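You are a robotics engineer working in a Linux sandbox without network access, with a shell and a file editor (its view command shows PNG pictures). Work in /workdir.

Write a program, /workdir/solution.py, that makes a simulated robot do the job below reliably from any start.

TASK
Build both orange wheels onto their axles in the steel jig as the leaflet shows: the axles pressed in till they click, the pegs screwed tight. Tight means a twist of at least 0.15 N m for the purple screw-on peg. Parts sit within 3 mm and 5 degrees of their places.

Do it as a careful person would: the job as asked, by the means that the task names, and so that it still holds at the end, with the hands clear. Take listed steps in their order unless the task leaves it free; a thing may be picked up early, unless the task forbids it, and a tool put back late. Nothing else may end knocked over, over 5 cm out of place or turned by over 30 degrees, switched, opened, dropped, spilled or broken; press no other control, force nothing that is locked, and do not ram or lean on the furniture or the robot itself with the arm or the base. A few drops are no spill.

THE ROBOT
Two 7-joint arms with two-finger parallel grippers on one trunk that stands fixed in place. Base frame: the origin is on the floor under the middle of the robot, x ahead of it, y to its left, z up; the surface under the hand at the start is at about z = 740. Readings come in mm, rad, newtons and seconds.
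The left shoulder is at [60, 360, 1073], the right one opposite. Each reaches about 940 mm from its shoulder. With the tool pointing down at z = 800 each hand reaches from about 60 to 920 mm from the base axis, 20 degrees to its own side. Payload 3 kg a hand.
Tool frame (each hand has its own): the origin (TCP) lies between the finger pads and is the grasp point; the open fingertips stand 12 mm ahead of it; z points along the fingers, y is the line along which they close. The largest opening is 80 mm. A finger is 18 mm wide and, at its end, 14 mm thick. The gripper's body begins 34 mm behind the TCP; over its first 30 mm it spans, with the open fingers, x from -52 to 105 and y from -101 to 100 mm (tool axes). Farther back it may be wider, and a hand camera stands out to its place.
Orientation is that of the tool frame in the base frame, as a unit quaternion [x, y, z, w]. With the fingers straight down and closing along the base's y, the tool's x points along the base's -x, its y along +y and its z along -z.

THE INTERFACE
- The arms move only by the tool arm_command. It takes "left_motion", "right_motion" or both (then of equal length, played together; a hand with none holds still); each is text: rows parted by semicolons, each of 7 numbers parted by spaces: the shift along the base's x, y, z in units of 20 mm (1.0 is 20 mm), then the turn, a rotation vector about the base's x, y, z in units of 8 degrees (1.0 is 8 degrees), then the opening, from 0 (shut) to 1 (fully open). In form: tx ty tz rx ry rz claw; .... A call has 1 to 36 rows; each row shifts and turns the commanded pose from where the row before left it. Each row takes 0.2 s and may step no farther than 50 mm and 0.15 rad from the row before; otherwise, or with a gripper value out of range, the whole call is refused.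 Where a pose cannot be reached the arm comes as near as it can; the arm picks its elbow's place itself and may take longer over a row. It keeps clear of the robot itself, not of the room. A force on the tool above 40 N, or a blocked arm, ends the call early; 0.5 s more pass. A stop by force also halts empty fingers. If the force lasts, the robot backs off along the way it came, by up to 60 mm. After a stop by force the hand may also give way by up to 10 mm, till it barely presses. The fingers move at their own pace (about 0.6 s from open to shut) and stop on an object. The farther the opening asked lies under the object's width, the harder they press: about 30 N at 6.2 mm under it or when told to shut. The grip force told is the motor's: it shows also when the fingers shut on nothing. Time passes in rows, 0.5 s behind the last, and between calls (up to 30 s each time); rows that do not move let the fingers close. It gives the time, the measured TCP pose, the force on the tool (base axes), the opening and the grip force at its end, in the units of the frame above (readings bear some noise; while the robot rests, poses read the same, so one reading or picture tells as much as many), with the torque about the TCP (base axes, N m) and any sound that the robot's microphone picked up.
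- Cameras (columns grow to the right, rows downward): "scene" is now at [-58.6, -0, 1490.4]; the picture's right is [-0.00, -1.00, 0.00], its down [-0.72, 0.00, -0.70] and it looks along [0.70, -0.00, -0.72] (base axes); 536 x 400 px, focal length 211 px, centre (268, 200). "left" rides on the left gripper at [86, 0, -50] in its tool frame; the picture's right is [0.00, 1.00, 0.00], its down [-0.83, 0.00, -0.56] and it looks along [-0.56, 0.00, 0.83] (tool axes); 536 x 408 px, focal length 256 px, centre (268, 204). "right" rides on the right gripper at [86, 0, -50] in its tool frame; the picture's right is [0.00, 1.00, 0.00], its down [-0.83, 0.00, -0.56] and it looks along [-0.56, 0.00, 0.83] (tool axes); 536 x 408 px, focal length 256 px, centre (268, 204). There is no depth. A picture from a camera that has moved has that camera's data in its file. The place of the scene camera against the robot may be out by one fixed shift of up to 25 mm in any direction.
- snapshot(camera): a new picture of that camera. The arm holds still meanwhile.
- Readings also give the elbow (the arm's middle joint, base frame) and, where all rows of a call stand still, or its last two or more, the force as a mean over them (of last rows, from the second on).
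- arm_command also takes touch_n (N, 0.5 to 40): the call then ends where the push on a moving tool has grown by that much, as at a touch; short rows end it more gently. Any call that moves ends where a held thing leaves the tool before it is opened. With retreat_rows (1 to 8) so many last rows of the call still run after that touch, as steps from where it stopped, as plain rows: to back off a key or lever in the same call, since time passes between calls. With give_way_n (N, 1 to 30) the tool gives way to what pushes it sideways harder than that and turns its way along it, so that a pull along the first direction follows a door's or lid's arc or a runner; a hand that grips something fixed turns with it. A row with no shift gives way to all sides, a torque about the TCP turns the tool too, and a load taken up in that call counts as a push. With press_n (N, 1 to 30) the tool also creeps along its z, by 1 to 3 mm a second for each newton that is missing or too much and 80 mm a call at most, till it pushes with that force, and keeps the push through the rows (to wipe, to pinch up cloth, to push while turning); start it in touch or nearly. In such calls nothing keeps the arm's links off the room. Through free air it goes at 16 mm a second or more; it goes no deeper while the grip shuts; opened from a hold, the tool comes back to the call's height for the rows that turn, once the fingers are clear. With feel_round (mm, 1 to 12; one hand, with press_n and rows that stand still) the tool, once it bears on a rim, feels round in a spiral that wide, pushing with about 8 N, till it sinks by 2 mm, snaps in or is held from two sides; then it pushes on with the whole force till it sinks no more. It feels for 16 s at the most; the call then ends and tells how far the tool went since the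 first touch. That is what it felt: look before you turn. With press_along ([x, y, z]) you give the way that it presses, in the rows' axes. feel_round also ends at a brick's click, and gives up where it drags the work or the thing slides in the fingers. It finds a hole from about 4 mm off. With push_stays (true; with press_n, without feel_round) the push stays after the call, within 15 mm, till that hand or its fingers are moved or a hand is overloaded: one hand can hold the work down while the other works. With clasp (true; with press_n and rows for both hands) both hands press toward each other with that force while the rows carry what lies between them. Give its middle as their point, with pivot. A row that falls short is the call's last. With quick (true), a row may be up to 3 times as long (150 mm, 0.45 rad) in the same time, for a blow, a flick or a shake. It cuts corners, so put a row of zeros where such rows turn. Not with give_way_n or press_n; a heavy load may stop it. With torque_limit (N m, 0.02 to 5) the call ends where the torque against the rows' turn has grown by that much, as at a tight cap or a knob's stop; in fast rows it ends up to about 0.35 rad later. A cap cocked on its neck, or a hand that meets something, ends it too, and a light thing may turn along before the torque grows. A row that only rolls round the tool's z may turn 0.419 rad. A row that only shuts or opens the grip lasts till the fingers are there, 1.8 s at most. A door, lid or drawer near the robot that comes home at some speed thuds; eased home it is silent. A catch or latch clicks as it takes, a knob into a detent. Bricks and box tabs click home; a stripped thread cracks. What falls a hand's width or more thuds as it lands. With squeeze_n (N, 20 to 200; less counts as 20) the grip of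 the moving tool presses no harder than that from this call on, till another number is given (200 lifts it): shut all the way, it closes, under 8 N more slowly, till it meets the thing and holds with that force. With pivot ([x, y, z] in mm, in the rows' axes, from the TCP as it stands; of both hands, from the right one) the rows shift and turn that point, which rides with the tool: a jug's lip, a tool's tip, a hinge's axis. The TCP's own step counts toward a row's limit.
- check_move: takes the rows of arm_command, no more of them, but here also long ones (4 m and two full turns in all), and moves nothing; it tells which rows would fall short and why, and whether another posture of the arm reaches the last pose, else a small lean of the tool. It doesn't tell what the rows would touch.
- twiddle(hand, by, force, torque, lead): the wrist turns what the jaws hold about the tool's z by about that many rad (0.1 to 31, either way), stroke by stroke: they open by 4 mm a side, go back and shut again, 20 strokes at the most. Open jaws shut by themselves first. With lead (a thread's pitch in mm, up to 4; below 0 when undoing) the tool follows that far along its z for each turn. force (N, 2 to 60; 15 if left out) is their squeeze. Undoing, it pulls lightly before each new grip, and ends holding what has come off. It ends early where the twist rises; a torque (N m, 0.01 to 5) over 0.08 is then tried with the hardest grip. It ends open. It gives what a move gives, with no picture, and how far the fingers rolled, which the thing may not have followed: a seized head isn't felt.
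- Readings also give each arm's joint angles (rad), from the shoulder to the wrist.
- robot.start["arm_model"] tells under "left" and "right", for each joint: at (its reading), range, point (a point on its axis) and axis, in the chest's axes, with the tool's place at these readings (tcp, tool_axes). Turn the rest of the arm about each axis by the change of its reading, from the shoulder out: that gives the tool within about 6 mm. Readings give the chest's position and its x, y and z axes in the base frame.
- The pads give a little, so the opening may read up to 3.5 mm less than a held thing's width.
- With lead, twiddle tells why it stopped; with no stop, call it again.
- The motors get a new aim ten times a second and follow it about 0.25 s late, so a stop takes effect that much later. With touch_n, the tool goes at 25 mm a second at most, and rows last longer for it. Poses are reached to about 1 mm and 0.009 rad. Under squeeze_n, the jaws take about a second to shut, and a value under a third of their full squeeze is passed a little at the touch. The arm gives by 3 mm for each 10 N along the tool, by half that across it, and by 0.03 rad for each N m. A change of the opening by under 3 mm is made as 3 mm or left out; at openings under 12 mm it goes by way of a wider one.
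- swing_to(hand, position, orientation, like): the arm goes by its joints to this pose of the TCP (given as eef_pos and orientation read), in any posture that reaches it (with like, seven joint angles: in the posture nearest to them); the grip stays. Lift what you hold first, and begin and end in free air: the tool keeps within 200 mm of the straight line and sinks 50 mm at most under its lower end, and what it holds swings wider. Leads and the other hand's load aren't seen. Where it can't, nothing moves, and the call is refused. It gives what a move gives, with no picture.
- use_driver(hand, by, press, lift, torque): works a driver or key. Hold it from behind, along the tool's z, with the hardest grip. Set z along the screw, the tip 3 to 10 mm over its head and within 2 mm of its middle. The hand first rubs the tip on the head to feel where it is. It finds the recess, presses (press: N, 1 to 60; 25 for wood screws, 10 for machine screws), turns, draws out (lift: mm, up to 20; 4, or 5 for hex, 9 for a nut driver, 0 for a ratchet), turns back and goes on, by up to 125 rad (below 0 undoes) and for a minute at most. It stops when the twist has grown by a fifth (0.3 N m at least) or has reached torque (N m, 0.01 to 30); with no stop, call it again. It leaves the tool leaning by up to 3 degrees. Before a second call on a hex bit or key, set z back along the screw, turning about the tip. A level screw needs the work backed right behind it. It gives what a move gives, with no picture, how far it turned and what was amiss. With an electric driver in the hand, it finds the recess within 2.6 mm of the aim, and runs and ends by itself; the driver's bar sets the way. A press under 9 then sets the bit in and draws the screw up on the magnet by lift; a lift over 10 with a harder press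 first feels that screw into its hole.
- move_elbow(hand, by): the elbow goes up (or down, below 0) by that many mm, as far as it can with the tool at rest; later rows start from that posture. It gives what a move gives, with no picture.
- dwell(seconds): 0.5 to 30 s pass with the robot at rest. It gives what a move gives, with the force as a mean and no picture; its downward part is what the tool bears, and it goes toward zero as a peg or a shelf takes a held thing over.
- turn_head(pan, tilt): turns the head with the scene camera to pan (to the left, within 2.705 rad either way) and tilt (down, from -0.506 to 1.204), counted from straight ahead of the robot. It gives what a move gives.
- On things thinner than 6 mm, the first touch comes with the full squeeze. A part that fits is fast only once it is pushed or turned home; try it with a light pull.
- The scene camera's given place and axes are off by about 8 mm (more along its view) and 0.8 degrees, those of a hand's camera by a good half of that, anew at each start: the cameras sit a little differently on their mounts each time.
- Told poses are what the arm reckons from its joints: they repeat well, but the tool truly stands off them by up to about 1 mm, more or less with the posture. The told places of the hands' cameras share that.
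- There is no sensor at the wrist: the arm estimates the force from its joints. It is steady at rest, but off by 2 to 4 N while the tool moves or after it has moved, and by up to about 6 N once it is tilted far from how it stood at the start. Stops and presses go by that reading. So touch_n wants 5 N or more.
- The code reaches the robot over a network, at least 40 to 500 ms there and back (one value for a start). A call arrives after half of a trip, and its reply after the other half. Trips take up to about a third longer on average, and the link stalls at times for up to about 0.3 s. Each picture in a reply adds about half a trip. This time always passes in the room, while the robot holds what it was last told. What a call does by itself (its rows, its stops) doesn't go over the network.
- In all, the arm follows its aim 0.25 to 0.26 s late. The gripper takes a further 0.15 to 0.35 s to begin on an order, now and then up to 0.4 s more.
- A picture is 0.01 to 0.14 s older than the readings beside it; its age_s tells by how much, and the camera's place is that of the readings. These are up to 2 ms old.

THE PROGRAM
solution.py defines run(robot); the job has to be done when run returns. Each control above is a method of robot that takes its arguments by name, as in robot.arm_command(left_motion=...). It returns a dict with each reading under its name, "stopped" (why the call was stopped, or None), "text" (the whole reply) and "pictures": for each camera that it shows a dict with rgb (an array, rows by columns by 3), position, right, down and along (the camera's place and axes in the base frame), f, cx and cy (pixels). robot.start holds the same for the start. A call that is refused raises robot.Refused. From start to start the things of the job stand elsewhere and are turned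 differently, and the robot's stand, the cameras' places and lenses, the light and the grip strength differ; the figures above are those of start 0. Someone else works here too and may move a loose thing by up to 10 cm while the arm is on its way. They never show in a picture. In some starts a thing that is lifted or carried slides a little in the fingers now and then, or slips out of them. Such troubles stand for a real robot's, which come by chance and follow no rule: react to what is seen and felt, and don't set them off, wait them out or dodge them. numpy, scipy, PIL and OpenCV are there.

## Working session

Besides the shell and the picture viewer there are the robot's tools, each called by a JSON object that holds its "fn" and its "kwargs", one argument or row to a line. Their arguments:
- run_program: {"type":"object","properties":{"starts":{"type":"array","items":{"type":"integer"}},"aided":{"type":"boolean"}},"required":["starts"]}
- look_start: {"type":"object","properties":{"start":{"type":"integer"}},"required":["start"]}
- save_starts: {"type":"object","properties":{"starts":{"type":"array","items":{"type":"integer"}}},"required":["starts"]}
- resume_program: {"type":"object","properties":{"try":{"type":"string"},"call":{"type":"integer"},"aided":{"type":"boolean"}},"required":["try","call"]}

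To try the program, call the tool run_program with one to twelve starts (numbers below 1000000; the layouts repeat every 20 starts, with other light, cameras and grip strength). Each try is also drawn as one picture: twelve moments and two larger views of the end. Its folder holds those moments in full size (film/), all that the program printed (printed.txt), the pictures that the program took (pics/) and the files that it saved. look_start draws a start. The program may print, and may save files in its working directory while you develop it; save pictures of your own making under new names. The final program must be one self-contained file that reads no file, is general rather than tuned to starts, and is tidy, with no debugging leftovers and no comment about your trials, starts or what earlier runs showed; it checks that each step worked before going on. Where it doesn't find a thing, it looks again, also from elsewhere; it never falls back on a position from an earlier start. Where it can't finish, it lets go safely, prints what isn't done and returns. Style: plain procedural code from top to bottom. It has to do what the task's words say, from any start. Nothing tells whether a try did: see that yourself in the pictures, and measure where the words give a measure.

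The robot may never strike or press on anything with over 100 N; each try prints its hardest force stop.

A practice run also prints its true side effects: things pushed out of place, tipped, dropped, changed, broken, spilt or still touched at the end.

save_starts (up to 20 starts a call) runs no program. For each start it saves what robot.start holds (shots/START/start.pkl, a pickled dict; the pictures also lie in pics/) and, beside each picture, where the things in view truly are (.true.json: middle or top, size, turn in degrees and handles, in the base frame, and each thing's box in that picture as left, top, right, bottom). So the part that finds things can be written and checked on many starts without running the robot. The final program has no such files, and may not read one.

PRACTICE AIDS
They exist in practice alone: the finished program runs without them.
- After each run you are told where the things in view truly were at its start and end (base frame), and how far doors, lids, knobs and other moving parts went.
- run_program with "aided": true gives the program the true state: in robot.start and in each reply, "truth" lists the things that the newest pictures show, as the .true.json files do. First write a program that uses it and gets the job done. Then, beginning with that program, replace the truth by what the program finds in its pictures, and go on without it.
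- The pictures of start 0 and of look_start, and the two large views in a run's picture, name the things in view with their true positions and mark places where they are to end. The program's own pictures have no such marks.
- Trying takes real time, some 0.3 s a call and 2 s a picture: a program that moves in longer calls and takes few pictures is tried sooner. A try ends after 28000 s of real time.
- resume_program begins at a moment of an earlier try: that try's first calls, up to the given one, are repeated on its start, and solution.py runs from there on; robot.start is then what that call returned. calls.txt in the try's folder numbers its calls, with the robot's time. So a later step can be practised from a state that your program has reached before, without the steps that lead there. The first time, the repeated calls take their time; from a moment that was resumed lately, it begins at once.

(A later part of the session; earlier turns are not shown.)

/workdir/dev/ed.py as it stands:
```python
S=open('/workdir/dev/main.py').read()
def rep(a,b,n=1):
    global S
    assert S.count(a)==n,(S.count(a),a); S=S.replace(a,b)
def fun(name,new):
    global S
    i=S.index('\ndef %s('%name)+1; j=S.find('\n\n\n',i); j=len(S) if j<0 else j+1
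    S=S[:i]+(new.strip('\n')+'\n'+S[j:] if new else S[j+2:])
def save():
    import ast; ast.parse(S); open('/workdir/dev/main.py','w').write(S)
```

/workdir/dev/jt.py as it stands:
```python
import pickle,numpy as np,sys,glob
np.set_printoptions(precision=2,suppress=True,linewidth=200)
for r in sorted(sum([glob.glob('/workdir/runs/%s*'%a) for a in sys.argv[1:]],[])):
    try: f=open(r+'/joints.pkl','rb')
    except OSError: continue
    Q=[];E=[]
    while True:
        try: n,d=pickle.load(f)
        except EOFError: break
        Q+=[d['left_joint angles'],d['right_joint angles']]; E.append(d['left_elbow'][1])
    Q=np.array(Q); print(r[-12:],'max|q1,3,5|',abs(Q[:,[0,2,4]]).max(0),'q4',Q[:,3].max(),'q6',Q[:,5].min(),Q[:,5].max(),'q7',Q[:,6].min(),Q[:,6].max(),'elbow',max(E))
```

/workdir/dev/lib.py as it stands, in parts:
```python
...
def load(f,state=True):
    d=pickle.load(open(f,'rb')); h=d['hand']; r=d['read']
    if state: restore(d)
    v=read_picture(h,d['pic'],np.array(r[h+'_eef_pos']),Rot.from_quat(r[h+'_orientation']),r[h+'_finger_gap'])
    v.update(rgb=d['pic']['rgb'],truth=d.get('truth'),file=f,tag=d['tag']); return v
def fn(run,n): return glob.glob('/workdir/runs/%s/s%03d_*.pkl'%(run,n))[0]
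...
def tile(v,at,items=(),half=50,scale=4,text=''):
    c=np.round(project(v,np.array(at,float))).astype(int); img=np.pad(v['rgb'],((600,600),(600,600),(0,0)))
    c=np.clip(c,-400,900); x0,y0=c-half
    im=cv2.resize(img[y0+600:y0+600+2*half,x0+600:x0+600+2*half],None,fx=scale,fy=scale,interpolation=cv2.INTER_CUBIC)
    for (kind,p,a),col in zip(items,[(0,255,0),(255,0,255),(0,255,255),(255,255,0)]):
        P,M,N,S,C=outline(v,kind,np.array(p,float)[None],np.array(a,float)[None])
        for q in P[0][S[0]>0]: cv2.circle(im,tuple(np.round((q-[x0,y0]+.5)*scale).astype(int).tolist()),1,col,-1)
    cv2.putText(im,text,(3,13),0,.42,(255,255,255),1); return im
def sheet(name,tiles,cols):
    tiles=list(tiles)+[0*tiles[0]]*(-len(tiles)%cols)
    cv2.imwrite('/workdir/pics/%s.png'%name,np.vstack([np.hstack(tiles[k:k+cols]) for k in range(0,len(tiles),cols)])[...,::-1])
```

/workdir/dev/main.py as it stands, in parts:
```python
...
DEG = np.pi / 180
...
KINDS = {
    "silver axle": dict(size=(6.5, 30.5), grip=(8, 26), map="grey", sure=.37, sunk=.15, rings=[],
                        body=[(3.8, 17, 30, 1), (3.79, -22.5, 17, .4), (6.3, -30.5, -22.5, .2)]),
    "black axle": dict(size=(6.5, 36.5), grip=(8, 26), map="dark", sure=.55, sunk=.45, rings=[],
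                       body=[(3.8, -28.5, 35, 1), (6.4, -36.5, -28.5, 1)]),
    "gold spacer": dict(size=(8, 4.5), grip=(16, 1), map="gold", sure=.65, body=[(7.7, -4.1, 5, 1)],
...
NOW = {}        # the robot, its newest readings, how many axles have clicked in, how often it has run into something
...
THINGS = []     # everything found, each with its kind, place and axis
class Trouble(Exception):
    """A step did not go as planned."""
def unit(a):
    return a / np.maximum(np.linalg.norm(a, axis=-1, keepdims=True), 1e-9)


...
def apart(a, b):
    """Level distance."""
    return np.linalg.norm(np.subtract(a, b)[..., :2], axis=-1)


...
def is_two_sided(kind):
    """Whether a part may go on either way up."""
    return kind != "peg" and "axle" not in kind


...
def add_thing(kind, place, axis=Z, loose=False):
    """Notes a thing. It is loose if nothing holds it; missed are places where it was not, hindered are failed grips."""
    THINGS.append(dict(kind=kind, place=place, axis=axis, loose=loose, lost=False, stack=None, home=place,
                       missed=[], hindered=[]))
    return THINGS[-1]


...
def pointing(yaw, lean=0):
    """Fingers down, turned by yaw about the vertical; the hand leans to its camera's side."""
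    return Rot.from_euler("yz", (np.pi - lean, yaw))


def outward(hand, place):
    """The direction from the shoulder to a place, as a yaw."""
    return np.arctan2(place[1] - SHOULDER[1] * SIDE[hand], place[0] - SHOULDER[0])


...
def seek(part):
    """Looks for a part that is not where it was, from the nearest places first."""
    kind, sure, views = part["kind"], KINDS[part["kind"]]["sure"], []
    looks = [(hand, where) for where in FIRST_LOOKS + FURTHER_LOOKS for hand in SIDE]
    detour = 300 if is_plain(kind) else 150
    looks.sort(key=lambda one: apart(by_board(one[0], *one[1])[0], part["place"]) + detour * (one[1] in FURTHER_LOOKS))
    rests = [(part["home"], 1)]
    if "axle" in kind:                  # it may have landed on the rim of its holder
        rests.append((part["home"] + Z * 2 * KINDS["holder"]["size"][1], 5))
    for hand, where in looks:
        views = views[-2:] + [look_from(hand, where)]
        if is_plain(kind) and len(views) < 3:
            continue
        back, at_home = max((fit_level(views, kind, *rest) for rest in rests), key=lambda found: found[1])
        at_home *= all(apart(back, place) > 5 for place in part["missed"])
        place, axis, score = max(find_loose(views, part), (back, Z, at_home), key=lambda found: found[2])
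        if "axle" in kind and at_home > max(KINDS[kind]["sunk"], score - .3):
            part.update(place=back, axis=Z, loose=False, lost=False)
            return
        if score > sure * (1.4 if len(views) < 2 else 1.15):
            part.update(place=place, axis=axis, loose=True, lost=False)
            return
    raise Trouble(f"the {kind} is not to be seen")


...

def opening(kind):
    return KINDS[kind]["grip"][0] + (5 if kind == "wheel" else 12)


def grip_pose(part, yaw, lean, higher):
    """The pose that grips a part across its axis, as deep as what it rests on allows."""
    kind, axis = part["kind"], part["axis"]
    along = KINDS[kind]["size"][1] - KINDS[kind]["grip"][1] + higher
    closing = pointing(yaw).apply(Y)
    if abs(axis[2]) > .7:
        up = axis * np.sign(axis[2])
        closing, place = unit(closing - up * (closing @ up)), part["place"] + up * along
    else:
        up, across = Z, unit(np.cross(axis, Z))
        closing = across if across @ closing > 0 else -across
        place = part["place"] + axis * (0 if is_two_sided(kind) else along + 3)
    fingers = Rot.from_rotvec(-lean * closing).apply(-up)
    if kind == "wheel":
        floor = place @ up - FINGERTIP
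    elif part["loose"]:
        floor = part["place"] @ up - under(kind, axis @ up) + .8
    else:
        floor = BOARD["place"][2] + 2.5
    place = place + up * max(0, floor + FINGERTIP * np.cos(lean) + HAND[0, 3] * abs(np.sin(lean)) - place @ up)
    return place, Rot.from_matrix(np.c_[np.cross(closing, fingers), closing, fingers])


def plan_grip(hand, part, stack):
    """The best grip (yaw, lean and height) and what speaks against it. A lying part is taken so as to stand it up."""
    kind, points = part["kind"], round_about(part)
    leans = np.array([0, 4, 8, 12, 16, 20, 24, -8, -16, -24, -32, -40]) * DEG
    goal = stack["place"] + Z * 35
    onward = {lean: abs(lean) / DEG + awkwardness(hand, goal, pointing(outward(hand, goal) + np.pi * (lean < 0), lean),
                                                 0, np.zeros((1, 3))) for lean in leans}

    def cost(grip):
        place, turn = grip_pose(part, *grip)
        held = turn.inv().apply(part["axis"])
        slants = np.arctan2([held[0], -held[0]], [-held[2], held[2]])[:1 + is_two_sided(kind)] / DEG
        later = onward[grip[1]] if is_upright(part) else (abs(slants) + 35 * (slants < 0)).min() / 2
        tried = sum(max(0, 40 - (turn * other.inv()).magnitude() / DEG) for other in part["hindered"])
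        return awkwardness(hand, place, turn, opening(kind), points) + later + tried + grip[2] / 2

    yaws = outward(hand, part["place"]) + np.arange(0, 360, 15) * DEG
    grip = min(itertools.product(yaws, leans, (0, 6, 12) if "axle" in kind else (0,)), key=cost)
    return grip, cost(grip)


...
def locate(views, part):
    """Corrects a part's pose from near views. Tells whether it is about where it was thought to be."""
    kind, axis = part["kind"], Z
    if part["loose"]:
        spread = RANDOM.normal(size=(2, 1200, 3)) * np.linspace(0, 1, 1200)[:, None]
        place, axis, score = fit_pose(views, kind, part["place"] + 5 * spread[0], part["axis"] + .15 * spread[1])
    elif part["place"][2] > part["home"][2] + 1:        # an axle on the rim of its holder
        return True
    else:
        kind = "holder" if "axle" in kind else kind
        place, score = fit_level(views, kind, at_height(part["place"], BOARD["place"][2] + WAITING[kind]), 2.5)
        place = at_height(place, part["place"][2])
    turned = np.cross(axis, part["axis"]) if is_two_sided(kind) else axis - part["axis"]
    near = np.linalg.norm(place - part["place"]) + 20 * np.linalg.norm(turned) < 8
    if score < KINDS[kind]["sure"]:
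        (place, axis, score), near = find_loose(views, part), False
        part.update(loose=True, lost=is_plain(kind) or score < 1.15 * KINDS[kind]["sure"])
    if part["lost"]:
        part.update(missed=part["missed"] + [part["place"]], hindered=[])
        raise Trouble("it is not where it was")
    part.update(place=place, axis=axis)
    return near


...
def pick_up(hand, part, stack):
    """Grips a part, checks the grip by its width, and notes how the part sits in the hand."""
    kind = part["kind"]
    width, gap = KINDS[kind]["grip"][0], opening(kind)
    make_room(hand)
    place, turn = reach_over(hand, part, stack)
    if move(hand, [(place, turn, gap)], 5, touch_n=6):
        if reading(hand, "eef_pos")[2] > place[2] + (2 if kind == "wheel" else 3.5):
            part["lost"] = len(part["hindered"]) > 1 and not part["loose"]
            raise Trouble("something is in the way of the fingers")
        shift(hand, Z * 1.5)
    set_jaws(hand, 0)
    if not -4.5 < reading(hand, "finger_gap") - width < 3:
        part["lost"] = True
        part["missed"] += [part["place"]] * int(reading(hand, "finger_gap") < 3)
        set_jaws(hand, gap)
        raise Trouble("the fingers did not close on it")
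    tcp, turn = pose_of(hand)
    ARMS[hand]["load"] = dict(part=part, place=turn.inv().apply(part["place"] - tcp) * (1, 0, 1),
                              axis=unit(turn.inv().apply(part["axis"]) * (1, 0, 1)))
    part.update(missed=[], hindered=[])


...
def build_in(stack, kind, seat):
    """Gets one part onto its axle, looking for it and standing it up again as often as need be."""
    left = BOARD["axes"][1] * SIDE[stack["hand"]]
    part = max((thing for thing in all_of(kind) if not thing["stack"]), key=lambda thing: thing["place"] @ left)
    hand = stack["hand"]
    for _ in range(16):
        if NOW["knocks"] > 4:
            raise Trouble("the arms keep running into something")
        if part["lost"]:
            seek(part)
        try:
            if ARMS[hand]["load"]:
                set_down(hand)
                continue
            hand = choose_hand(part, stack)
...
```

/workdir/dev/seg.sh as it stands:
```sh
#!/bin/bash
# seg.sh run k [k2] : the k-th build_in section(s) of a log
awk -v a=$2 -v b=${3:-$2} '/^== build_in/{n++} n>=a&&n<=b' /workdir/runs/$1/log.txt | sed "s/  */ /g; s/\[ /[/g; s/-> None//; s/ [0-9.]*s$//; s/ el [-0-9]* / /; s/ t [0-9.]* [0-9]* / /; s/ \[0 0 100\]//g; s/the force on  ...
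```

View /workdir/pics/a.png

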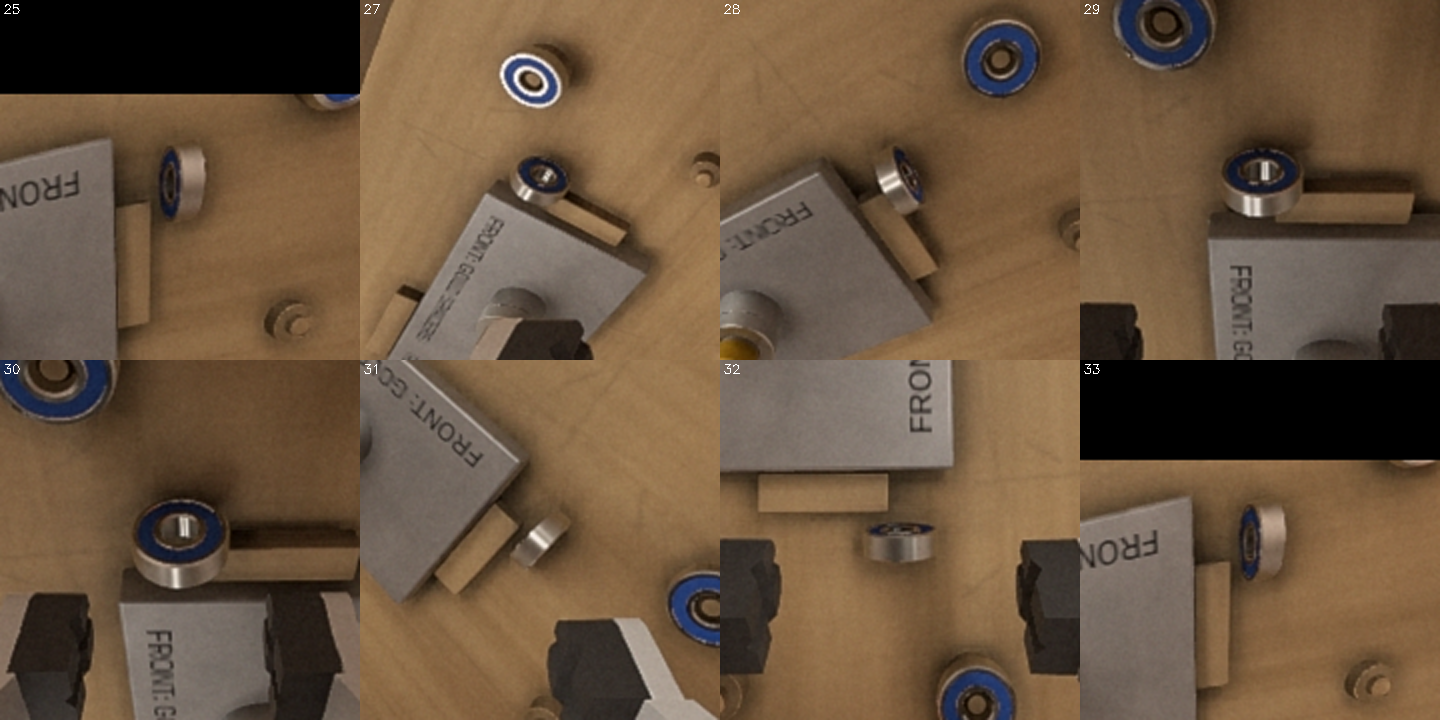

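```bash
cd /workdir/dev && export OMP_NUM_THREADS=1 OPENBLAS_NUM_THREADS=1 && cat hook2.py; echo ----; cat plan.py; echo ----; cat drop.py; echo ----; cat mk.sh; echo ---; python ev.py 021 | head -60; python stats.py 021 | head -40; python jt.py 021 | head -30; sed -n '120,145p' ../runs/021_start125/calls.txt | cut -c1-150
```

```text
# ---- test of unwind ----
def find_board():
    h = 'left'
    for k in range(2):
        for z, yaw in ((886, 1.1), (846, 1.1), (851, .1), (796, .1)):
            travel(h, np.array([445., 406, z]), pointing(yaw, .45) if yaw < 1 else pointing(.1, .45) * Rot.from_rotvec(Z), 70)
            _log(reading(h, 'joint angles').tolist())
        for p, t in (((386., 228, 805), pointing(outward(h, (386, 228)) + (60, 90)[k] * DEG, 1.1)), ((560, 250, 900), pointing(0))):
            try: travel(h, np.array(p), t, 70)
            except Trouble as e: print(e)
            _log(reading(h, 'joint angles').tolist())
    raise Trouble('test over')
----


_KEYS = {62: [555.6, 208.2, 1053.3], 63: [536.2, 216.2, 1074.4], 64: [636.4, 235.6, 993.7], 65: [445.5, 286.8, 1062.8], 66: [544.3, 378.2, 1057.9], 67: [603.5, 332.8, 993.0], 68: [484.8, 294.5, 1059.6], 69: [645.7, 206.6, 1042.3], 70: [569.2, 184.2, 1088.2], 71: [665.9, 142.5, 1004.4], 77: [624.0, 212.5, 1052.2], 79: [639.4, 188.3, 992.7]}
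_PLAN = {62: {1: (.05, 20), 2: (.05, -20)},
         63: {1: (.08, -25), 2: (.08, 20)},
         64: {1: (.3, 25), 2: (.015, 0), 3: (.15, 70)},
         65: {1: (.15, 25), 2: (.55, 0)},
         66: {1: (.55, 0), 2: (.3, 25)},
         67: {1: (.015, 0), 2: (.12, 0), 7: (.55, 0), 8: (.8, 0)},
         68: {1: (.03, 0), 2: (.03, 0), 3: (.8, 0)},
         69: {1: (.55, 25), 4: (.8, 0)},
         70: {11: (.55, 0), 12: (.6, 0), 15: (.6, 20), 16: (.65, 0)},
         71: {1: (0, 10), 2: (0, 10)},
         77: {16: (0, 0)}, 79: {}}
_TORQUE, _POP = 79, 77
----


# ---- forced drops ----
def _start(): return min(_KEYS, key=lambda s: np.linalg.norm(np.subtract(_KEYS[s], _D['key'])))
_put_on, _screw, _build, _clear, _keep = put_on, screw_tight, build_in, clear_hands, keep_home
def put_on(hand, stack, seat):
    part = ARMS[hand]['load']['part']; plan = _PLAN[_start()]
    if _D['k'] in plan and not part.get('tested'):
        part['tested'] = True; share, tilt = plan[_D['k']]
        arm = ARMS[hand]; goal, turn = holding_at(hand, stack, stack['tip'] + 12 - 30 * ('axle' in part['kind']))
        top = at_height(arm['place'], goal[2]); gap = KINDS[part['kind']]['grip'][0] + 4
        at = top + share * (goal - top)
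        print('FORCED', part['kind'], '%s/%s' % (share, tilt))
        move(hand, [(top, arm['turn'], 0), (at, arm['turn'] * Rot.from_rotvec(Y * tilt * DEG), 0)], 35)
        part.update(place=at, lost=True); arm['load'] = None
        move(hand, [(at + Z * 10 + (goal - top) * .1 * (.9 > share > .1), arm['turn'], gap)], 8)
        raise Trouble('dropped')
    return _put_on(hand, stack, seat)
def screw_tight(stack, peg, seat):
    if _start() in (_POP, _TORQUE): _screw(stack, peg, seat)
def build_in(stack, kind, seat):
    _D['k'] = _D.get('k', 0) + 1
    if _D['k'] > max(_PLAN[_start()], default=99): raise Trouble('test over')
    if stack.get('dead'): _log('== build_in (<dead [0 0]> %s 0.0)' % kind); return
    try: return _build(stack, kind, seat)
    except Trouble as t:
        print('GIVEN UP', t); stack['dead'] = True; NOW['clicks'] += 'axle' in kind; _clear()
def keep_home(stacks):
    if _start() == _POP and _D['k'] in (2, 10, 16):
        stack = stacks[_D['k'] == 10]; hand = stack['hand']; make_room(hand); p = at_height(stack['place'], stack['tip'] + (-3 if _D['k'] < 16 else 25))
        travel(hand, p, pointing(0), 50); set_jaws(hand, 0)
        for k in range(14):
            if NOW['clicks'] == 2: shift(hand, Z * 1)
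        print('GIVEN pop test', NOW['clicks']); set_jaws(hand, 50); shift(hand, Z * 40)
    _keep(stacks)
def print(*a):
    _log('PRINT', *a)
    if 'GIVEN' in str(a) or not _PLAN[_start()]: _b.print(*a)
def clear_hands():
    if _start() == _TORQUE:
        for peg in all_of('peg'):
            hand = peg['stack']['hand']; make_room(hand); way = -1
            turn = pointing(outward(hand, peg['place'])); travel(hand, peg['place'] + Z * 60, turn, 47)
            move(hand, [(peg['place'] + Z * 13, turn, 47)], 5, touch_n=6); set_jaws(hand, 0)
            for k in range(14):
                note(NOW['robot'].dwell(seconds=.5)); look(hand); _log('TORQUE', hand, '%.1f' % (unfold(hand, *pose_of(hand))[6] / DEG), NOW['readings'][hand + '_ft_torque'][2], [{k: v for k, v in t.items() if k not in ('size', 'centre') and 'box' not in k} for t in _D['truth'] if 'peg' in t['name'] and apart(t['centre'], peg['place']) < 20])
                move(hand, [(ARMS[hand]['place'], Rot.from_rotvec(Z * way * (1.5 if k < 8 else 5) * DEG) * ARMS[hand]['turn'], 0)])
            set_jaws(hand, 47); shift(hand, Z * 60)
    _clear()
----
#!/bin/bash
# mk.sh [extra tail files]  -> /workdir/solution.py
cd /workdir/dev; cat main.py tail.py "$@" > ../solution.py; python -c "import ast;ast.parse(open('../solution.py').read())"
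---
25 5 bearing v23-56 SLIP inway notthere the bearing is not to be seen. | at [] setdown 0
26 15 peg v55-63 notthere | at [] setdown 0
35 10 wheel v38-47 SLIPx2 | at [] setdown 0
35 16 peg v69-83 SLIP | at [] setdown 2
53 2 black axle v15-23 SLIP | at [] setdown 0
53 4 red spacer v27-38 SLIP | at [] setdown 2
53 14 red spacer v67-75 SLIP | at [] setdown 1
59 16 peg v66-79 SLIPx2 | at [] setdown 1
021_start126 16 peg HEARD pop
021_start126 16 peg HEARD snap
03 gold spacer         n 12 none 0 [-0.7  0.9  3.2] feel 3 push 1
03 gold spacer again   n 1 none 0 [3.2 3.2 3.2] feel 0 push 0
04 red spacer          n 12 none 0 [-3.9 -0.9  0.1] feel 6 push 0
05 bearing             n 12 none 1 [-0.7 -0.3  0.5] feel 4 push 0
06 bearing             n 11 none 0 [-0.1  0.5  1.6] feel 2 push 0
07 core tube           n 11 none 9 [-0.7 -0.7 -0.7] feel 3 push 0
08 core tube           n 11 none 0 [-0.7 -0.2  1.7] feel 2 push 0
09 wheel               n 11 none 0 [-0.4  0.   0.7] feel 0 push 0
10 wheel               n 11 none 0 [-0.9 -0.2  0.2] feel 0 push 0
11 bearing             n 11 none 0 [-0.2  0.6  5.3] feel 2 push 5
11 bearing again       n 5 none 0 [-0.   0.   0.3] feel 0 push 0
12 bearing             n 11 none 0 [-0.6  0.   5.3] feel 4 push 4
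12 bearing again       n 4 none 0 [-0.8 -0.3  0.8] feel 0 push 0
13 gold spacer         n 11 none 0 [0.4 0.8 1.8] feel 3 push 0
14 red spacer          n 11 none 0 [0.5 1.3 2.4] feel 1 push 0
15 peg                 n 11 none 0 [7.3 8.  9.3] feel 1 push 0
15 peg again           n 11 none 0 [0.5 1.  2.1] feel 0 push 0
16 peg                 n 11 none 0 [6.5 7.8 8.5] feel 3 push 0
16 peg again           n 11 none 0 [-0.2  0.1  0.8] feel 0 push 0
021_start125 max|q1,3,5| [0.7  0.31 0.84] q4 2.293 q6 0.501 1.58 q7 -1.22 1.52 elbow 407.0
021_start126 max|q1,3,5| [2.85 1.87 1.16] q4 2.623 q6 0.197 1.637 q7 -3.601 2.073 elbow 398.1
021_start132 max|q1,3,5| [2.13 1.78 1.28] q4 2.62 q6 0.286 1.51 q7 -3.372 2.065 elbow 371.9
021_start133 max|q1,3,5| [0.96 0.81 0.72] q4 2.742 q6 0.188 1.66 q7 -3.456 2.072 elbow 383.0
021_start135 max|q1,3,5| [1.08 0.88 0.79] q4 2.548 q6 0.243 1.71 q7 -3.602 2.077 elbow 404.0
021_start137 max|q1,3,5| [1.66 0.98 0.98] q4 2.604 q6 0.248 1.543 q7 -3.353 2.079 elbow 351.1
021_start139 max|q1,3,5| [2.78 1.88 1.11] q4 2.578 q6 0.223 1.684 q7 -3.386 2.077 elbow 357.9
021_start152 max|q1,3,5| [0.98 0.7  0.63] q4 2.52 q6 0.185 1.618 q7 -3.355 1.838 elbow 362.2
021_start153 max|q1,3,5| [2.74 1.92 0.85] q4 2.803 q6 0.18 1.478 q7 -3.452 2.08 elbow 387.1
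021_start155 max|q1,3,5| [1.09 0.87 0.83] q4 2.559 q6 0.239 1.593 q7 -3.613 2.075 elbow 401.1
021_start159 max|q1,3,5| [1.28 0.86 1.11] q4 2.548 q6 0.236 1.614 q7 -3.416 2.079 elbow 349.1
021_start173 max|q1,3,5| [0.95 0.83 0.78] q4 2.651 q6 0.197 1.693 q7 -3.44 2.075 elbow 387.1
120 242.9 s snapshot
121 246.3 s arm_command
122 246.3 s snapshot
123 248.6 s arm_command
124 248.7 s snapshot
125 251.8 s arm_command
126 254.6 s arm_command
127 254.7 s snapshot
128 257.4 s arm_command
129 260.0 s arm_command
130 260.1 s snapshot
131 262.8 s arm_command
132 262.8 s snapshot
133 266.1 s arm_command
134 270.1 s arm_command
135 270.2 s snapshot
136 273.8 s arm_command
137 276.6 s arm_command
138 276.6 s snapshot
139 280.1 s arm_command
140 280.2 s snapshot
141 283.6 s arm_command
142 286.4 s arm_command
143 286.5 s snapshot
144 289.5 s arm_command
145 289.6 s snapshot
```

```bash
cd /workdir/dev && ./seg.sh 021_start126 16 | head -70; grep -c . ../runs/021_start126/calls.txt; grep -l "pop" ../runs/01[0-9]*/log.txt ../runs/02*/log.txt
```

```text
== build_in (<black [566.4 15.9]> peg 835.98)
253 l [530.3 405.7 921.3] e [0.7 0.9 0.3] F [0.1, -1.3, -0.9] g 47.2 
 # plan_grip (right <peg [641.2 -338.3 756.2] [6 -100 1]> <black [566.4 15.9]>) -> ((0.30 -0.56 0) 80.56)
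254 r [642.8 -349.7 886.5] e [0.9 0.5 0.1] F [0.2, -0.3, -0.3] g 70.1 
255 r {touch_n: 10} [642.3 -350. 846.7] e [0.4 0.2 0.3] F [-0.2, -0.1, 0.7] g 70.1 
257 r [642.5 -350.4 851.8] e [0.6 -0.2 0.4] F [0.1, 1.1, 0.4] g 47.0 
258 r {touch_n: 10} [642.6 -350.3 810.9] e [0.7 -0.1 -0.5] F [0.8, 0.1, 0.9] g 47.0 
 # locate ((v65 v66) <peg [641.2 -338.3 756.2] [6 -100 1]>) -> True <peg [641.2 -337.9 756.5] [6 -100 -1]> 1.18
260 r {touch_n: 10} [642.6 -349.7 794.2] e [0.7 0.1 0.3] F [0.4, -0.3, 0.5] g 47.0 
 # is_still_there (v67 <peg [641.2 -337.9 756.5] [6 -100 -1]>) -> True
262 r {touch_n: 6} [642.9 -349.6 756.7] e [1. 0.2 0.4] F [0.4, 0.8, 1.5] g 47.0 
263 r [642.7 -349.8 756.6] e [0.8 0. 0.3] F [0.4, 0.8, 1.7] g 34.2 
 # pick_up (right <peg [641.2 -338.3 756.2] [6 -100 1]> <black [566.4 15.9]>)  [-10.2 0. -6.3] 122.8 deg
== set_down (right)
264 r [384. 18.2 781.4] e [0.2 0.4 -0.5] F [0.7, 1.1, -0.7] g 34.2 foot [356.9 40.4 781.1] 
265 r {touch_n: 5} [383.5 18. 757.2] e [-0.3 0.1 1.3] F [0.2, 0.1, 0.7] g 34.2 foot [356.4 40.2 756.9] TOUCH
266 r [383.5 18. 757.2] e [0. 0. 0.] F [0.3, 0.4, 0.7] g 59.2 
267 r [364.4 33.8 794.6] e [-0.2 0.4 -0.4] F [0.0, -0.7, -1.0] g 59.2 
 # set_down (right) 
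 # plan_grip (left <peg [374.2 25.6 756.2] [77 -63 0]> <black [566.4 15.9]>) -> ((1.02 0.28 0) 48.51)
 # plan_grip (right <peg [374.2 25.6 756.2] [77 -63 0]> <black [566.4 15.9]>) -> ((0.89 0.28 0) 43.08)
 # plan_grip (right <peg [374.2 25.6 756.2] [77 -63 0]> <black [566.4 15.9]>) -> ((0.89 0.28 0) 43.08)
268 r [384.1 18.3 886.3] e [0.6 0.3 0.1] F [0.6, -1.3, -0.5] g 70.1 
269 r {touch_n: 10} [383.4 17.9 846.9] e [-0.1 -0.1 0.7] F [0.1, 0.3, 0.8] g 70.1 
271 r [383.9 17.6 851.2] e [0.4 -0.4 0. ] F [1.2, -0.8, -0.6] g 47.2 
272 r {touch_n: 10} [384. 18.1 811.6] e [0.5 0.1 0.4] F [0.4, -2.0, 0.6] g 47.2 
 # locate ((v68 v69) <peg [374.2 25.6 756.2] [77 -63 0]>) -> True <peg [374.1 26.1 756.3] [78 -62 0]> 1.24
274 r {touch_n: 10} [384.1 17.9 792.2] e [0.6 -0.8 -1.3] F [0.6, 0.1, -0.6] g 47.2 
 # is_still_there (v70 <peg [374.1 26.1 756.3] [78 -62 0]>) -> True
276 r {touch_n: 6} [384.1 17.7 755.1] e [0.6 -1. -1.2] F [0.6, -0.5, 1.4] g 47.2 
277 r [384. 17.6 754.7] e [0.5 -1.1 -1.6] F [0.7, -0.6, 1.3] g 34.2 
 # pick_up (right <peg [374.2 25.6 756.2] [77 -63 0]> <black [566.4 15.9]>)  [12.1 0. -5.1] -105.8 deg
== set_down (right)
278 r [330. -36.9 779.2] e [0.5 -1.1 -1.8] F [0.7, -1.9, -0.5] g 34.0 foot [356.9 -60.9 780.9] 
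279 r {touch_n: 5} [330. -36. 754.5] e [0.4 0.2 0.1] F [0.6, -0.9, 0.5] g 34.0 foot [357.1 -59.8 756.2] TOUCH
280 r [330. -36. 754.5] e [0. 0. 0.] F [0.4, -0.6, 0.4] g 58.9 
281 r [339.3 -43.9 798.2] e [0.1 0.2 0.4] F [-1.5, -0.9, -2.3] g 58.9 
 # set_down (right) 
 # plan_grip (right <peg [339.8 -44.6 756.2] [-75 66 0]> <black [566.4 15.9]>) -> ((0.85 0.42 0) 39.09)
282 r [331.8 -35.9 885.8] e [1. 0.8 -0.4] F [1.6, 0.3, 0.5] g 70.0 
283 r {touch_n: 10} [330.7 -36.5 845.7] e [-0.1 0.2 -0.5] F [-0.4, -0.8, 0.7] g 70.0 
285 r [330.6 -36.8 850.8] e [-0.2 -0.1 -0.4] F [0.2, -0.8, -0.9] g 47.0 
286 r {touch_n: 10} [331. -36.7 810.6] e [0.2 -0. -0.6] F [0.3, 0.1, 0.9] g 47.0 
 # locate ((v71 v72) <peg [339.8 -44.6 756.2] [-75 66 0]>) -> True <peg [339.9 -44.1 756.6] [-74 67 1]> 1.17
288 r {touch_n: 10} [330.4 -36.5 793.9] e [-0.6 -0.4 -0.1] F [0.3, -1.5, -0.7] g 47.0 
 # is_still_there (v73 <peg [339.9 -44.1 756.6] [-74 67 1]>) -> True
290 r {touch_n: 6} [330.8 -36.9 755.5] e [-0.2 -0.8 -1.2] F [-0.3, -1.9, -1.8] g 47.0 
291 r [330.8 -36.8 755.6] e [-0.2 -0.7 -1.1] F [-0.3, -1.9, -2.0] g 34.2 
 # pick_up (right <peg [339.8 -44.6 756.2] [-75 66 0]> <black [566.4 15.9]>)  [10.2 -0. -5.7] -113.6 deg
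== set_down (right)
292 r [348.6 -53.9 781.3] e [0.6 -1.7 -0.3] F [0.7, 0.3, -0.5] g 34.2 foot [322.6 -30.9 782.3] 
293 r {touch_n: 5} [347.9 -53.7 756.2] e [-0.3 -1. 0.7] F [0.4, 0.6, 0.9] g 34.2 foot [321.9 -30.7 757.2] TOUCH
294 r [347.9 -53.7 756.2] e [0. 0. 0.] F [0.4, 0.6, 0.7] g 59.2 
295 r [334.2 -42. 797.1] e [-0.2 -0.2 -0.3] F [0.2, 0.1, 0.7] g 59.2 
 # set_down (right) 
 # plan_grip (right <peg [339.2 -46. 756.2] [75 -66 0]> <black [566.4 15.9]>) -> ((1.11 0.28 0) 43.12)
296 r [335.3 -42.3 999.8] e [1.1 -0.3 -0.2] F [0.5, -0.3, -0.5] g 59.2 
297 r {position: [590.8, -226.6, 1027.6], orientation: [-0.001, 1.0, 0.0, -0.001], like: [0.161, 0.045, 0.086, 2.131, -0.005, 0.967, 0.248]} [590.6 -226.8 1028.1] e [255.9 -184.7 28.2] F [0.
298 r [348.1 -54. 885.4] e [-0.1 -0.1 -0.8] F [0.1, -0.5, -0.3] g 70.1 
299 r {touch_n: 10} [348.6 -53.6 846.5] e [0.4 0.3 0.3] F [1.0, -0.3, -1.1] g 70.1 
301 r [348.8 -53.9 851.2] e [0.6 0. 0. ] F [-0.9, -1.3, -2.0] g 47.2 
302 r {touch_n: 10} [348.2 -53.7 811.3] e [0. 0.2 0.1] F [-0.1, -1.7, -1.0] g 47.2 
 # locate ((v74 v75) <peg [339.2 -46. 756.2] [75 -66 0]>) -> True <peg [338.9 -46.1 756.4] [76 -65 0]> 1.21
304 r {touch_n: 10} [347.9 -53.7 794. ] e [-0.1 0.2 0.4] F [0.5, -1.9, -1.3] g 47.2 
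 # is_still_there (v76 <peg [338.9 -46.1 756.4] [76 -65 0]>) -> True
306 r {touch_n: 6} [348.7 -54. 756.4] e [0.7 -0.1 -0. ] F [1.2, -1.4, 0.1] g 47.2 
307 r [348.6 -54.1 756.3] e [0.6 -0.2 -0.1] F [1.1, -1.4, 0.3] g 34.2 
 # pick_up (right <peg [339.2 -46. 756.2] [75 -66 0]> <black [566.4 15.9]>)  [-12.1 0. 3.4] 74.0 deg
== set_down (right)
308 r [375.9 23.1 801.8] e [0.6 -0.3 -0.1] F [-0.7, -0.4, -0.1] g 34.2 foot [373.8 28.5 766.7] 
345
../runs/012_start54/log.txt
../runs/012_start57/log.txt
../runs/014_start77/log.txt
../runs/015_start77/log.txt
../runs/021_start126/log.txt
```

```bash
cd /workdir/dev && ./seg.sh 021_start126 16 | sed -n '71,200p' | cut -c1-170
```

```text
309 r {touch_n: 5} [375.8 22.6 777.5] e [0.2 -0.7 1.7] F [-1.7, 1.5, 1.5] g 34.2 foot [373.7 28. 742.4] TOUCH
310 r [375.8 22.5 777.5] e [0. -0.1 0. ] F [-1.7, 1.5, 1.1] g 59.2 
311 r [361.7 61.8 795.8] e [0.3 1.1 -0.9] F [-0.4, 0.9, 1.2] g 59.2 
 # set_down (right) 
 # plan_grip (left <peg [375. 24.6 762. ]> <black [566.4 15.9]>) -> ((-0.82 0.00 0) 0.00)
 # plan_grip (right <peg [375. 24.6 762. ]> <black [566.4 15.9]>) -> ((0.88 0.00 0) 0.00)
312 r [526.2 -235.8 921.8] e [-0.9 -0.6 0.8] F [1.5, -0.7, -0.9] g 59.2 
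 # plan_grip (left <peg [375. 24.6 762. ]> <black [566.4 15.9]>) -> ((-0.82 0.00 0) 0.00)
313 l [374.7 24.5 901.4] e [-0.3 -0.1 0.4] F [0.5, -0.4, -0.9] g 70.1 
314 l {touch_n: 10} [375. 24.7 860.9] e [-0. 0.1 -0.1] F [0.0, 0.3, -1.0] g 70.1 
316 l [375.2 25.5 866.1] e [0.2 0.9 0.1] F [-0.4, 0.1, -1.1] g 47.2 
317 l {touch_n: 10} [375. 25.4 825.5] e [-0. 0.8 -0.5] F [1.2, -0.1, -1.6] g 47.2 
 # locate ((v77 v78) <peg [375. 24.6 762. ]>) -> True <peg [373.8 28.4 763.3]> 1.11
319 l {touch_n: 10} [374.1 29. 806.8] e [0.3 0.6 0.5] F [0.3, 0.3, -0.8] g 47.2 
 # is_still_there (v79 <peg [373.8 28.4 763.3]>) -> True
321 l {touch_n: 6} [374.2 29.1 772.2] e [0.4 0.7 -0.1] F [0.1, -0.4, -0.2] g 47.2 
322 l [374.2 29.2 772.2] e [0.4 0.8 -0.1] F [-0.2, 1.0, 2.4] g 33.5 
 # pick_up (left <peg [375. 24.6 762. ]> <black [566.4 15.9]>)  [-0.3 -0. 8.9] -0.1 deg
323 l [566.9 16.6 903.4] e [0.7 0.5 -0.5] F [0.8, -0.3, -1.5] g 33.5 foot [567.1 16.3 871.5] 
 # check_load (v80 False)  [-0.3 0. 8.9] -0.1 deg at [567.1 16.4 894.5]
325 l [566.3 16.6 882.6] e [0.1 0.5 -0.3] F [0.5, -0.3, -1.1] g 33.5 foot [566.4 16.4 850.7] 
326 l {touch_n: 9} [566.2 16.1 876.9] e [-0. 0.2 3.5] F [0.5, -0.9, -1.2] g 33.5 foot [566.3 15.9 845. ] TOUCH
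327 l {press_n: 10, feel_round: 3} [565.2 16.1 876.7] e [-1. 0. -0.2] F [4.0, -1.6, -1.0] g 33.2 foot [565.8 15.7 844.8] it sank and bears again, or is held from two side
328 l [565.3 16.1 876.7] e [0.1 0. 0. ] F [4.1, -1.7, -1.3] g 33.2 foot [565.9 15.7 844.8] 
329 l {press_n: 10, feel_round: 3} [565.5 16.5 876.3] e [0.2 0.4 -0.4] F [0.2, -2.8, 6.9] g 33.0 foot [566.2 16. 844.4] heard=pop
330 l [565.5 16.5 876.3] e [0. 0. 0.] F [0.1, -2.8, 6.7] g 33.0 foot [566.2 16. 844.4] 
331 l [565.4 16.5 876.3] e [-0.1 0. 0. ] F [-0.1, -0.2, -1.0] g 47.0 heard=snap
332 l [564.8 18.3 922.8] e [-0.7 1.8 -4.2] F [0.1, 0.5, -1.4] g 47.0 
 # height_on_axle (left <black [566.4 15.9]> peg 835.98) -> 8.53
== screw_tight (<black [566.4 15.9]> <peg [566.4 15.9 859. ]> 835.98)
334 l [529.6 404.1 921.3] e [-0. -0.7 0.3] F [0.2, -0.6, -1.3] g 47.0 
335 r [566.2 15.7 929.6] e [-0.2 -0.2 0.1] F [0.5, -0.9, -0.6] g 47.2 
 # sight_stack (v82 <black [566.4 15.9]>)  <black [565.8 16. ]> 1.19
337 r [565.5 15.6 909.9] e [-0.3 -0.4 0.4] F [0.0, -0.1, 0.7] g 47.2 
338 r {touch_n: 6} [565.7 16.1 880.2] e [-0.1 0.1 0.7] F [1.4, -0.6, -0.4] g 47.2 
339 r {by: 20, force: 20, torque: 0.3, lead: 1.25} [565.6 15.9 877.9] e [-0.2 -0.1 -1.6] F [0.4, -0.3, -1.0] g 53.2 fingers rolled=17.977 strokes=7
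340 r {by: 20, force: 20, torque: 0.3, lead: 1.25} [566.2 16.7 875.3] e [0.4 0.7 -4.2] F [0.1, -0.9, -1.1] g 53.1 fingers rolled=15.708 strokes=6
341 r {by: 20, force: 20, torque: 0.3, lead: 1.25} [566.1 16.3 875.5] e [0.3 0.3 -4. ] F [1.1, -1.8, -0.9] g 52.6 the twist at the wrist rose to the torque asked for fing
342 r [566.1 16.3 875.5] e [0. 0. 0.] F [1.1, -1.9, -0.9] g 46.8 
343 r [565.8 16.3 927.1] e [-0.3 0. 0.1] F [0.7, -1.0, -0.5] g 46.8 
 # height_on_axle (right <black [565.8 16. ]> peg 835.98) -> 0.24
 # screw_tight (<black [566.4 15.9]> <peg [566.4 15.9 859. ]> 835.98) 
PRINT Both wheels are built, the axles have clicked in and the pegs are tight.
345 r [527.2 -235. 921.2] e [0.1 0.2 0.2] F [-1.5, -1.4, 0.2] g 46.8 
```

```bash
cd /workdir/dev && export OMP_NUM_THREADS=1 OPENBLAS_NUM_THREADS=1 && cat > t31.py <<'E'
from lib import *
T=[]
for n,p,a in ((65,[641.2,-337.9,756.5],[.06,-1,0]),(66,[641.2,-337.9,756.5],[.06,-1,0]),(68,[374.1,26.1,756.3],[.78,-.62,0]),(69,[374.1,26.1,756.3],[.78,-.62,0]),(71,[339.9,-44.1,756.6],[-.74,.67,0]),(72,[339.9,-44.1,756.6],[-.74,.67,0]),(74,[338.9,-46.1,756.4],[.76,-.65,0]),(75,[338.9,-46.1,756.4],[.76,-.65,0])):
    v=load(fn('021_start126',n))
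    T.append(tile(v,p,[('peg',p,unit(np.array(a,float)))],half=80,scale=2,text=str(n)))
sheet('a',T,4)
E
python t31.py
```

```text
(no output)
```

View /workdir/pics/a.png

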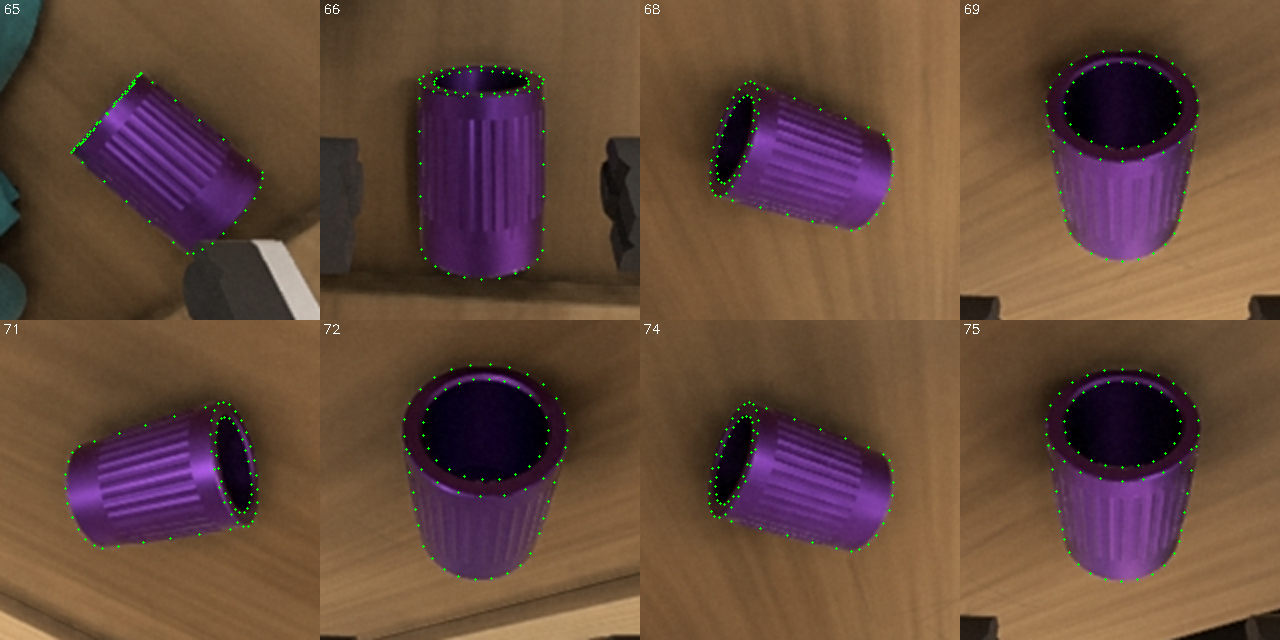

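```bash
cd /workdir/dev && cat hook1.py | cut -c1-200 | head -30; cat > e7.py <<'E'
from ed import *
rep('''    """Notes a thing. It is loose if nothing holds it; missed are places where it was not, hindered are failed grips."""
    THINGS.append(dict(kind=kind, place=place, axis=axis, loose=loose, lost=False, stack=None, home=place,
                       missed=[], hindered=[]))
''','''    """Notes a thing, which is loose if nothing holds it.

    Unseen are places where it did not show, missed are those where it surely is not, hindered are failed grips.
    """
    THINGS.append(dict(kind=kind, place=place, axis=axis, loose=loose, lost=False, stack=None, home=place,
                       unseen=[], missed=[], hindered=[]))
''')
rep('''        if "axle" in kind and at_home > max(KINDS[kind]["sunk"], score - .3):
            part.update(place=back, axis=Z, loose=False, lost=False)
            return
        if score > sure * (1.4 if len(views) < 2 else 1.15):
            part.update(place=place, axis=axis, loose=True, lost=False)
            return
''','''        if "axle" in kind and at_home > max(KINDS[kind]["sunk"], score - .3):
            part.update(place=back, axis=Z, loose=False, lost=False)
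            return
        if score > sure * (1.4 if len(views) < 2 else 1.15):
            hindered = part["hindered"] if apart(place, part["place"]) < 8 else []
            part.update(place=place, axis=axis, loose=True, lost=False, hindered=hindered)
            return
''')
rep('''def opening(kind):''','''def is_lying(part):
    return abs(part["axis"][2]) <= .7


def opening(kind):''')
rep('''def grip_pose(part, yaw, lean, higher):
    """The pose that grips a part across its axis, as deep as what it rests on allows."""
    kind, axis = part["kind"], part["axis"]
    along = KINDS[kind]["size"][1] - KINDS[kind]["grip"][1] + higher
    closing = pointing(yaw).apply(Y)
    if abs(axis[2]) > .7:
        up = axis * np.sign(axis[2])
        closing, place = unit(closing - up * (closing @ up)), part["place"] + up * along
    else:
        up, across = Z, unit(np.cross(axis, Z))
        closing = across if across @ closing > 0 else -across
        place = part["place"] + axis * (0 if is_two_sided(kind) else along + 3)
''','''def grip_pose(part, yaw, lean, offset):
    """The pose that grips a part across its axis and offset along it, as deep as what it rests on allows."""
    kind, axis = part["kind"], part["axis"]
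    along = KINDS[kind]["size"][1] - KINDS[kind]["grip"][1] + offset
    closing = pointing(yaw).apply(Y)
    if is_lying(part):
        up, across = Z, unit(np.cross(axis, Z))
        closing = across if across @ closing > 0 else -across
        place = part["place"] + (np.cross(closing, Z) * offset if is_two_sided(kind) else axis * (along + 3))
    else:
        up = axis * np.sign(axis[2])
        closing, place = unit(closing - up * (closing @ up)), part["place"] + up * along
''')
rep('''The best grip (yaw, lean and height) and''','''The best grip (yaw, lean and offset) and''')
rep('''+ later + tried + grip[2] / 2

    yaws = outward(hand, part["place"]) + np.arange(0, 360, 15) * DEG
    grip = min(itertools.product(yaws, leans, (0, 6, 12) if "axle" in kind else (0,)), key=cost)
''','''+ later + tried + abs(grip[2]) / 2

    yaws = outward(hand, part["place"]) + np.arange(0, 360, 15) * DEG
    offsets = (0, 6, 12) if "axle" in kind else (0,)
    if is_lying(part):
        yaws = np.arctan2(part["axis"][1], part["axis"][0]) + np.array([0, np.pi])
        offsets = (0, -5, 5) if is_two_sided(kind) else offsets
    grip = min(itertools.product(yaws, leans, offsets), key=cost)
''')
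rep('''        part.update(missed=part["missed"] + [part["place"]], hindered=[])
        raise Trouble("it is not where it was")
''','''        part["missed"] += [place for place in part["unseen"] if apart(place, part["place"]) < 8]
        part["unseen"].append(part["place"])
        raise Trouble("it does not show where it was")
''')
rep('''    part.update(missed=[], hindered=[])''','''    part.update(unseen=[], missed=[], hindered=[])''')
rep('''    for _ in range(16):
        if NOW["knocks"]''','''    for _ in range(20):
        if NOW["knocks"]''')
save()
E
python e7.py && diff main_021.py main.py | wc -l; cat ev.py
```

```text
# ---- test of unwind and lower_here ----
def strain(hand, place, turn):
    fingers = turn.apply(Z)
    arm = place - WRIST * fingers - SHOULDER * (1, SIDE[hand], 1)
    arm -= WRIST_OFFSET * unit(arm - fingers * (arm @ fingers))
    twist = (unfold(hand, place, turn)[6] - outward(hand, place)) / DEG
    return (10 * max(0, np.linalg.norm(arm) - REACH) + abs(twist) / 15 + 10 * max(0, abs(twist + 45 * SIDE[hand]) - 148))
_put, _sd = put_on, set_down
def put_on(hand, stack, seat):
    if ARMS[hand]['load']['part']['kind'] == 'peg' and 'black' in stack['name']:
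        _D['fail'] = True; NOW['knocks'] = 9; shift(hand, Z * 60); raise Trouble('test')
    _put(hand, stack, seat)
def set_down(hand):
    if _D.get('fail'): raise Trouble('test')
    _sd(hand)
def screw_tight(*a): pass
76
import re,sys,glob
for f in sorted(sum([glob.glob('/workdir/runs/%s*/log.txt'%a) for a in sys.argv[1:]],[])):
    run=f.split('/')[-2]; secs=open(f).read().split('\n== build_in ')[1:]
    for k,s in enumerate(secs,1):
        P=[p.split(': ')[-1] for p in re.findall(r'PRINT (.*)',s) if 'Both' not in p and 'dropped' not in p and 'Not done' not in p and 'test over' not in p]
        if not P: continue
        ab={'it slipped':'SLIP','it is not where':'notthere','the fingers did':'nogrip','the fingers do ':'noaccess','it lay':'DRAG','something':'inway','the arm':'noreach','it does not keep':'restless','it does not go':'notgoon','GIVEN':'GIVENUP'}
        P=[next((v for a,v in ab.items() if p.startswith(a)),p.replace('FORCED ','F:').split(' ')[-1] if 'FORCED' in p else p) for p in P]
        o=[]
        for p in P:
            if o and o[-1][0]==p: o[-1][1]+=1
            else: o.append([p,1])
        kind=re.match(r'.*> (.*) [\d.]+\)',s)[1]; V=[int(v) for v in re.findall(r'\bv(\d+)',s)] or [0]
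        T=re.findall(r'TRUE \[([^]]*)\] tilt (\d+)',s.split('PRINT',1)[1]); T=[' '.join(a.replace('. ',' ').split())+'/'+b for a,b in T]
        print(run[-2:],k,kind,'v%d-%d'%(min(V),max(V)),' '.join(p+('x%d'%n if n>1 else '') for p,n in o),'| at',T[:1],'setdown',s.count('== set_down'))
```

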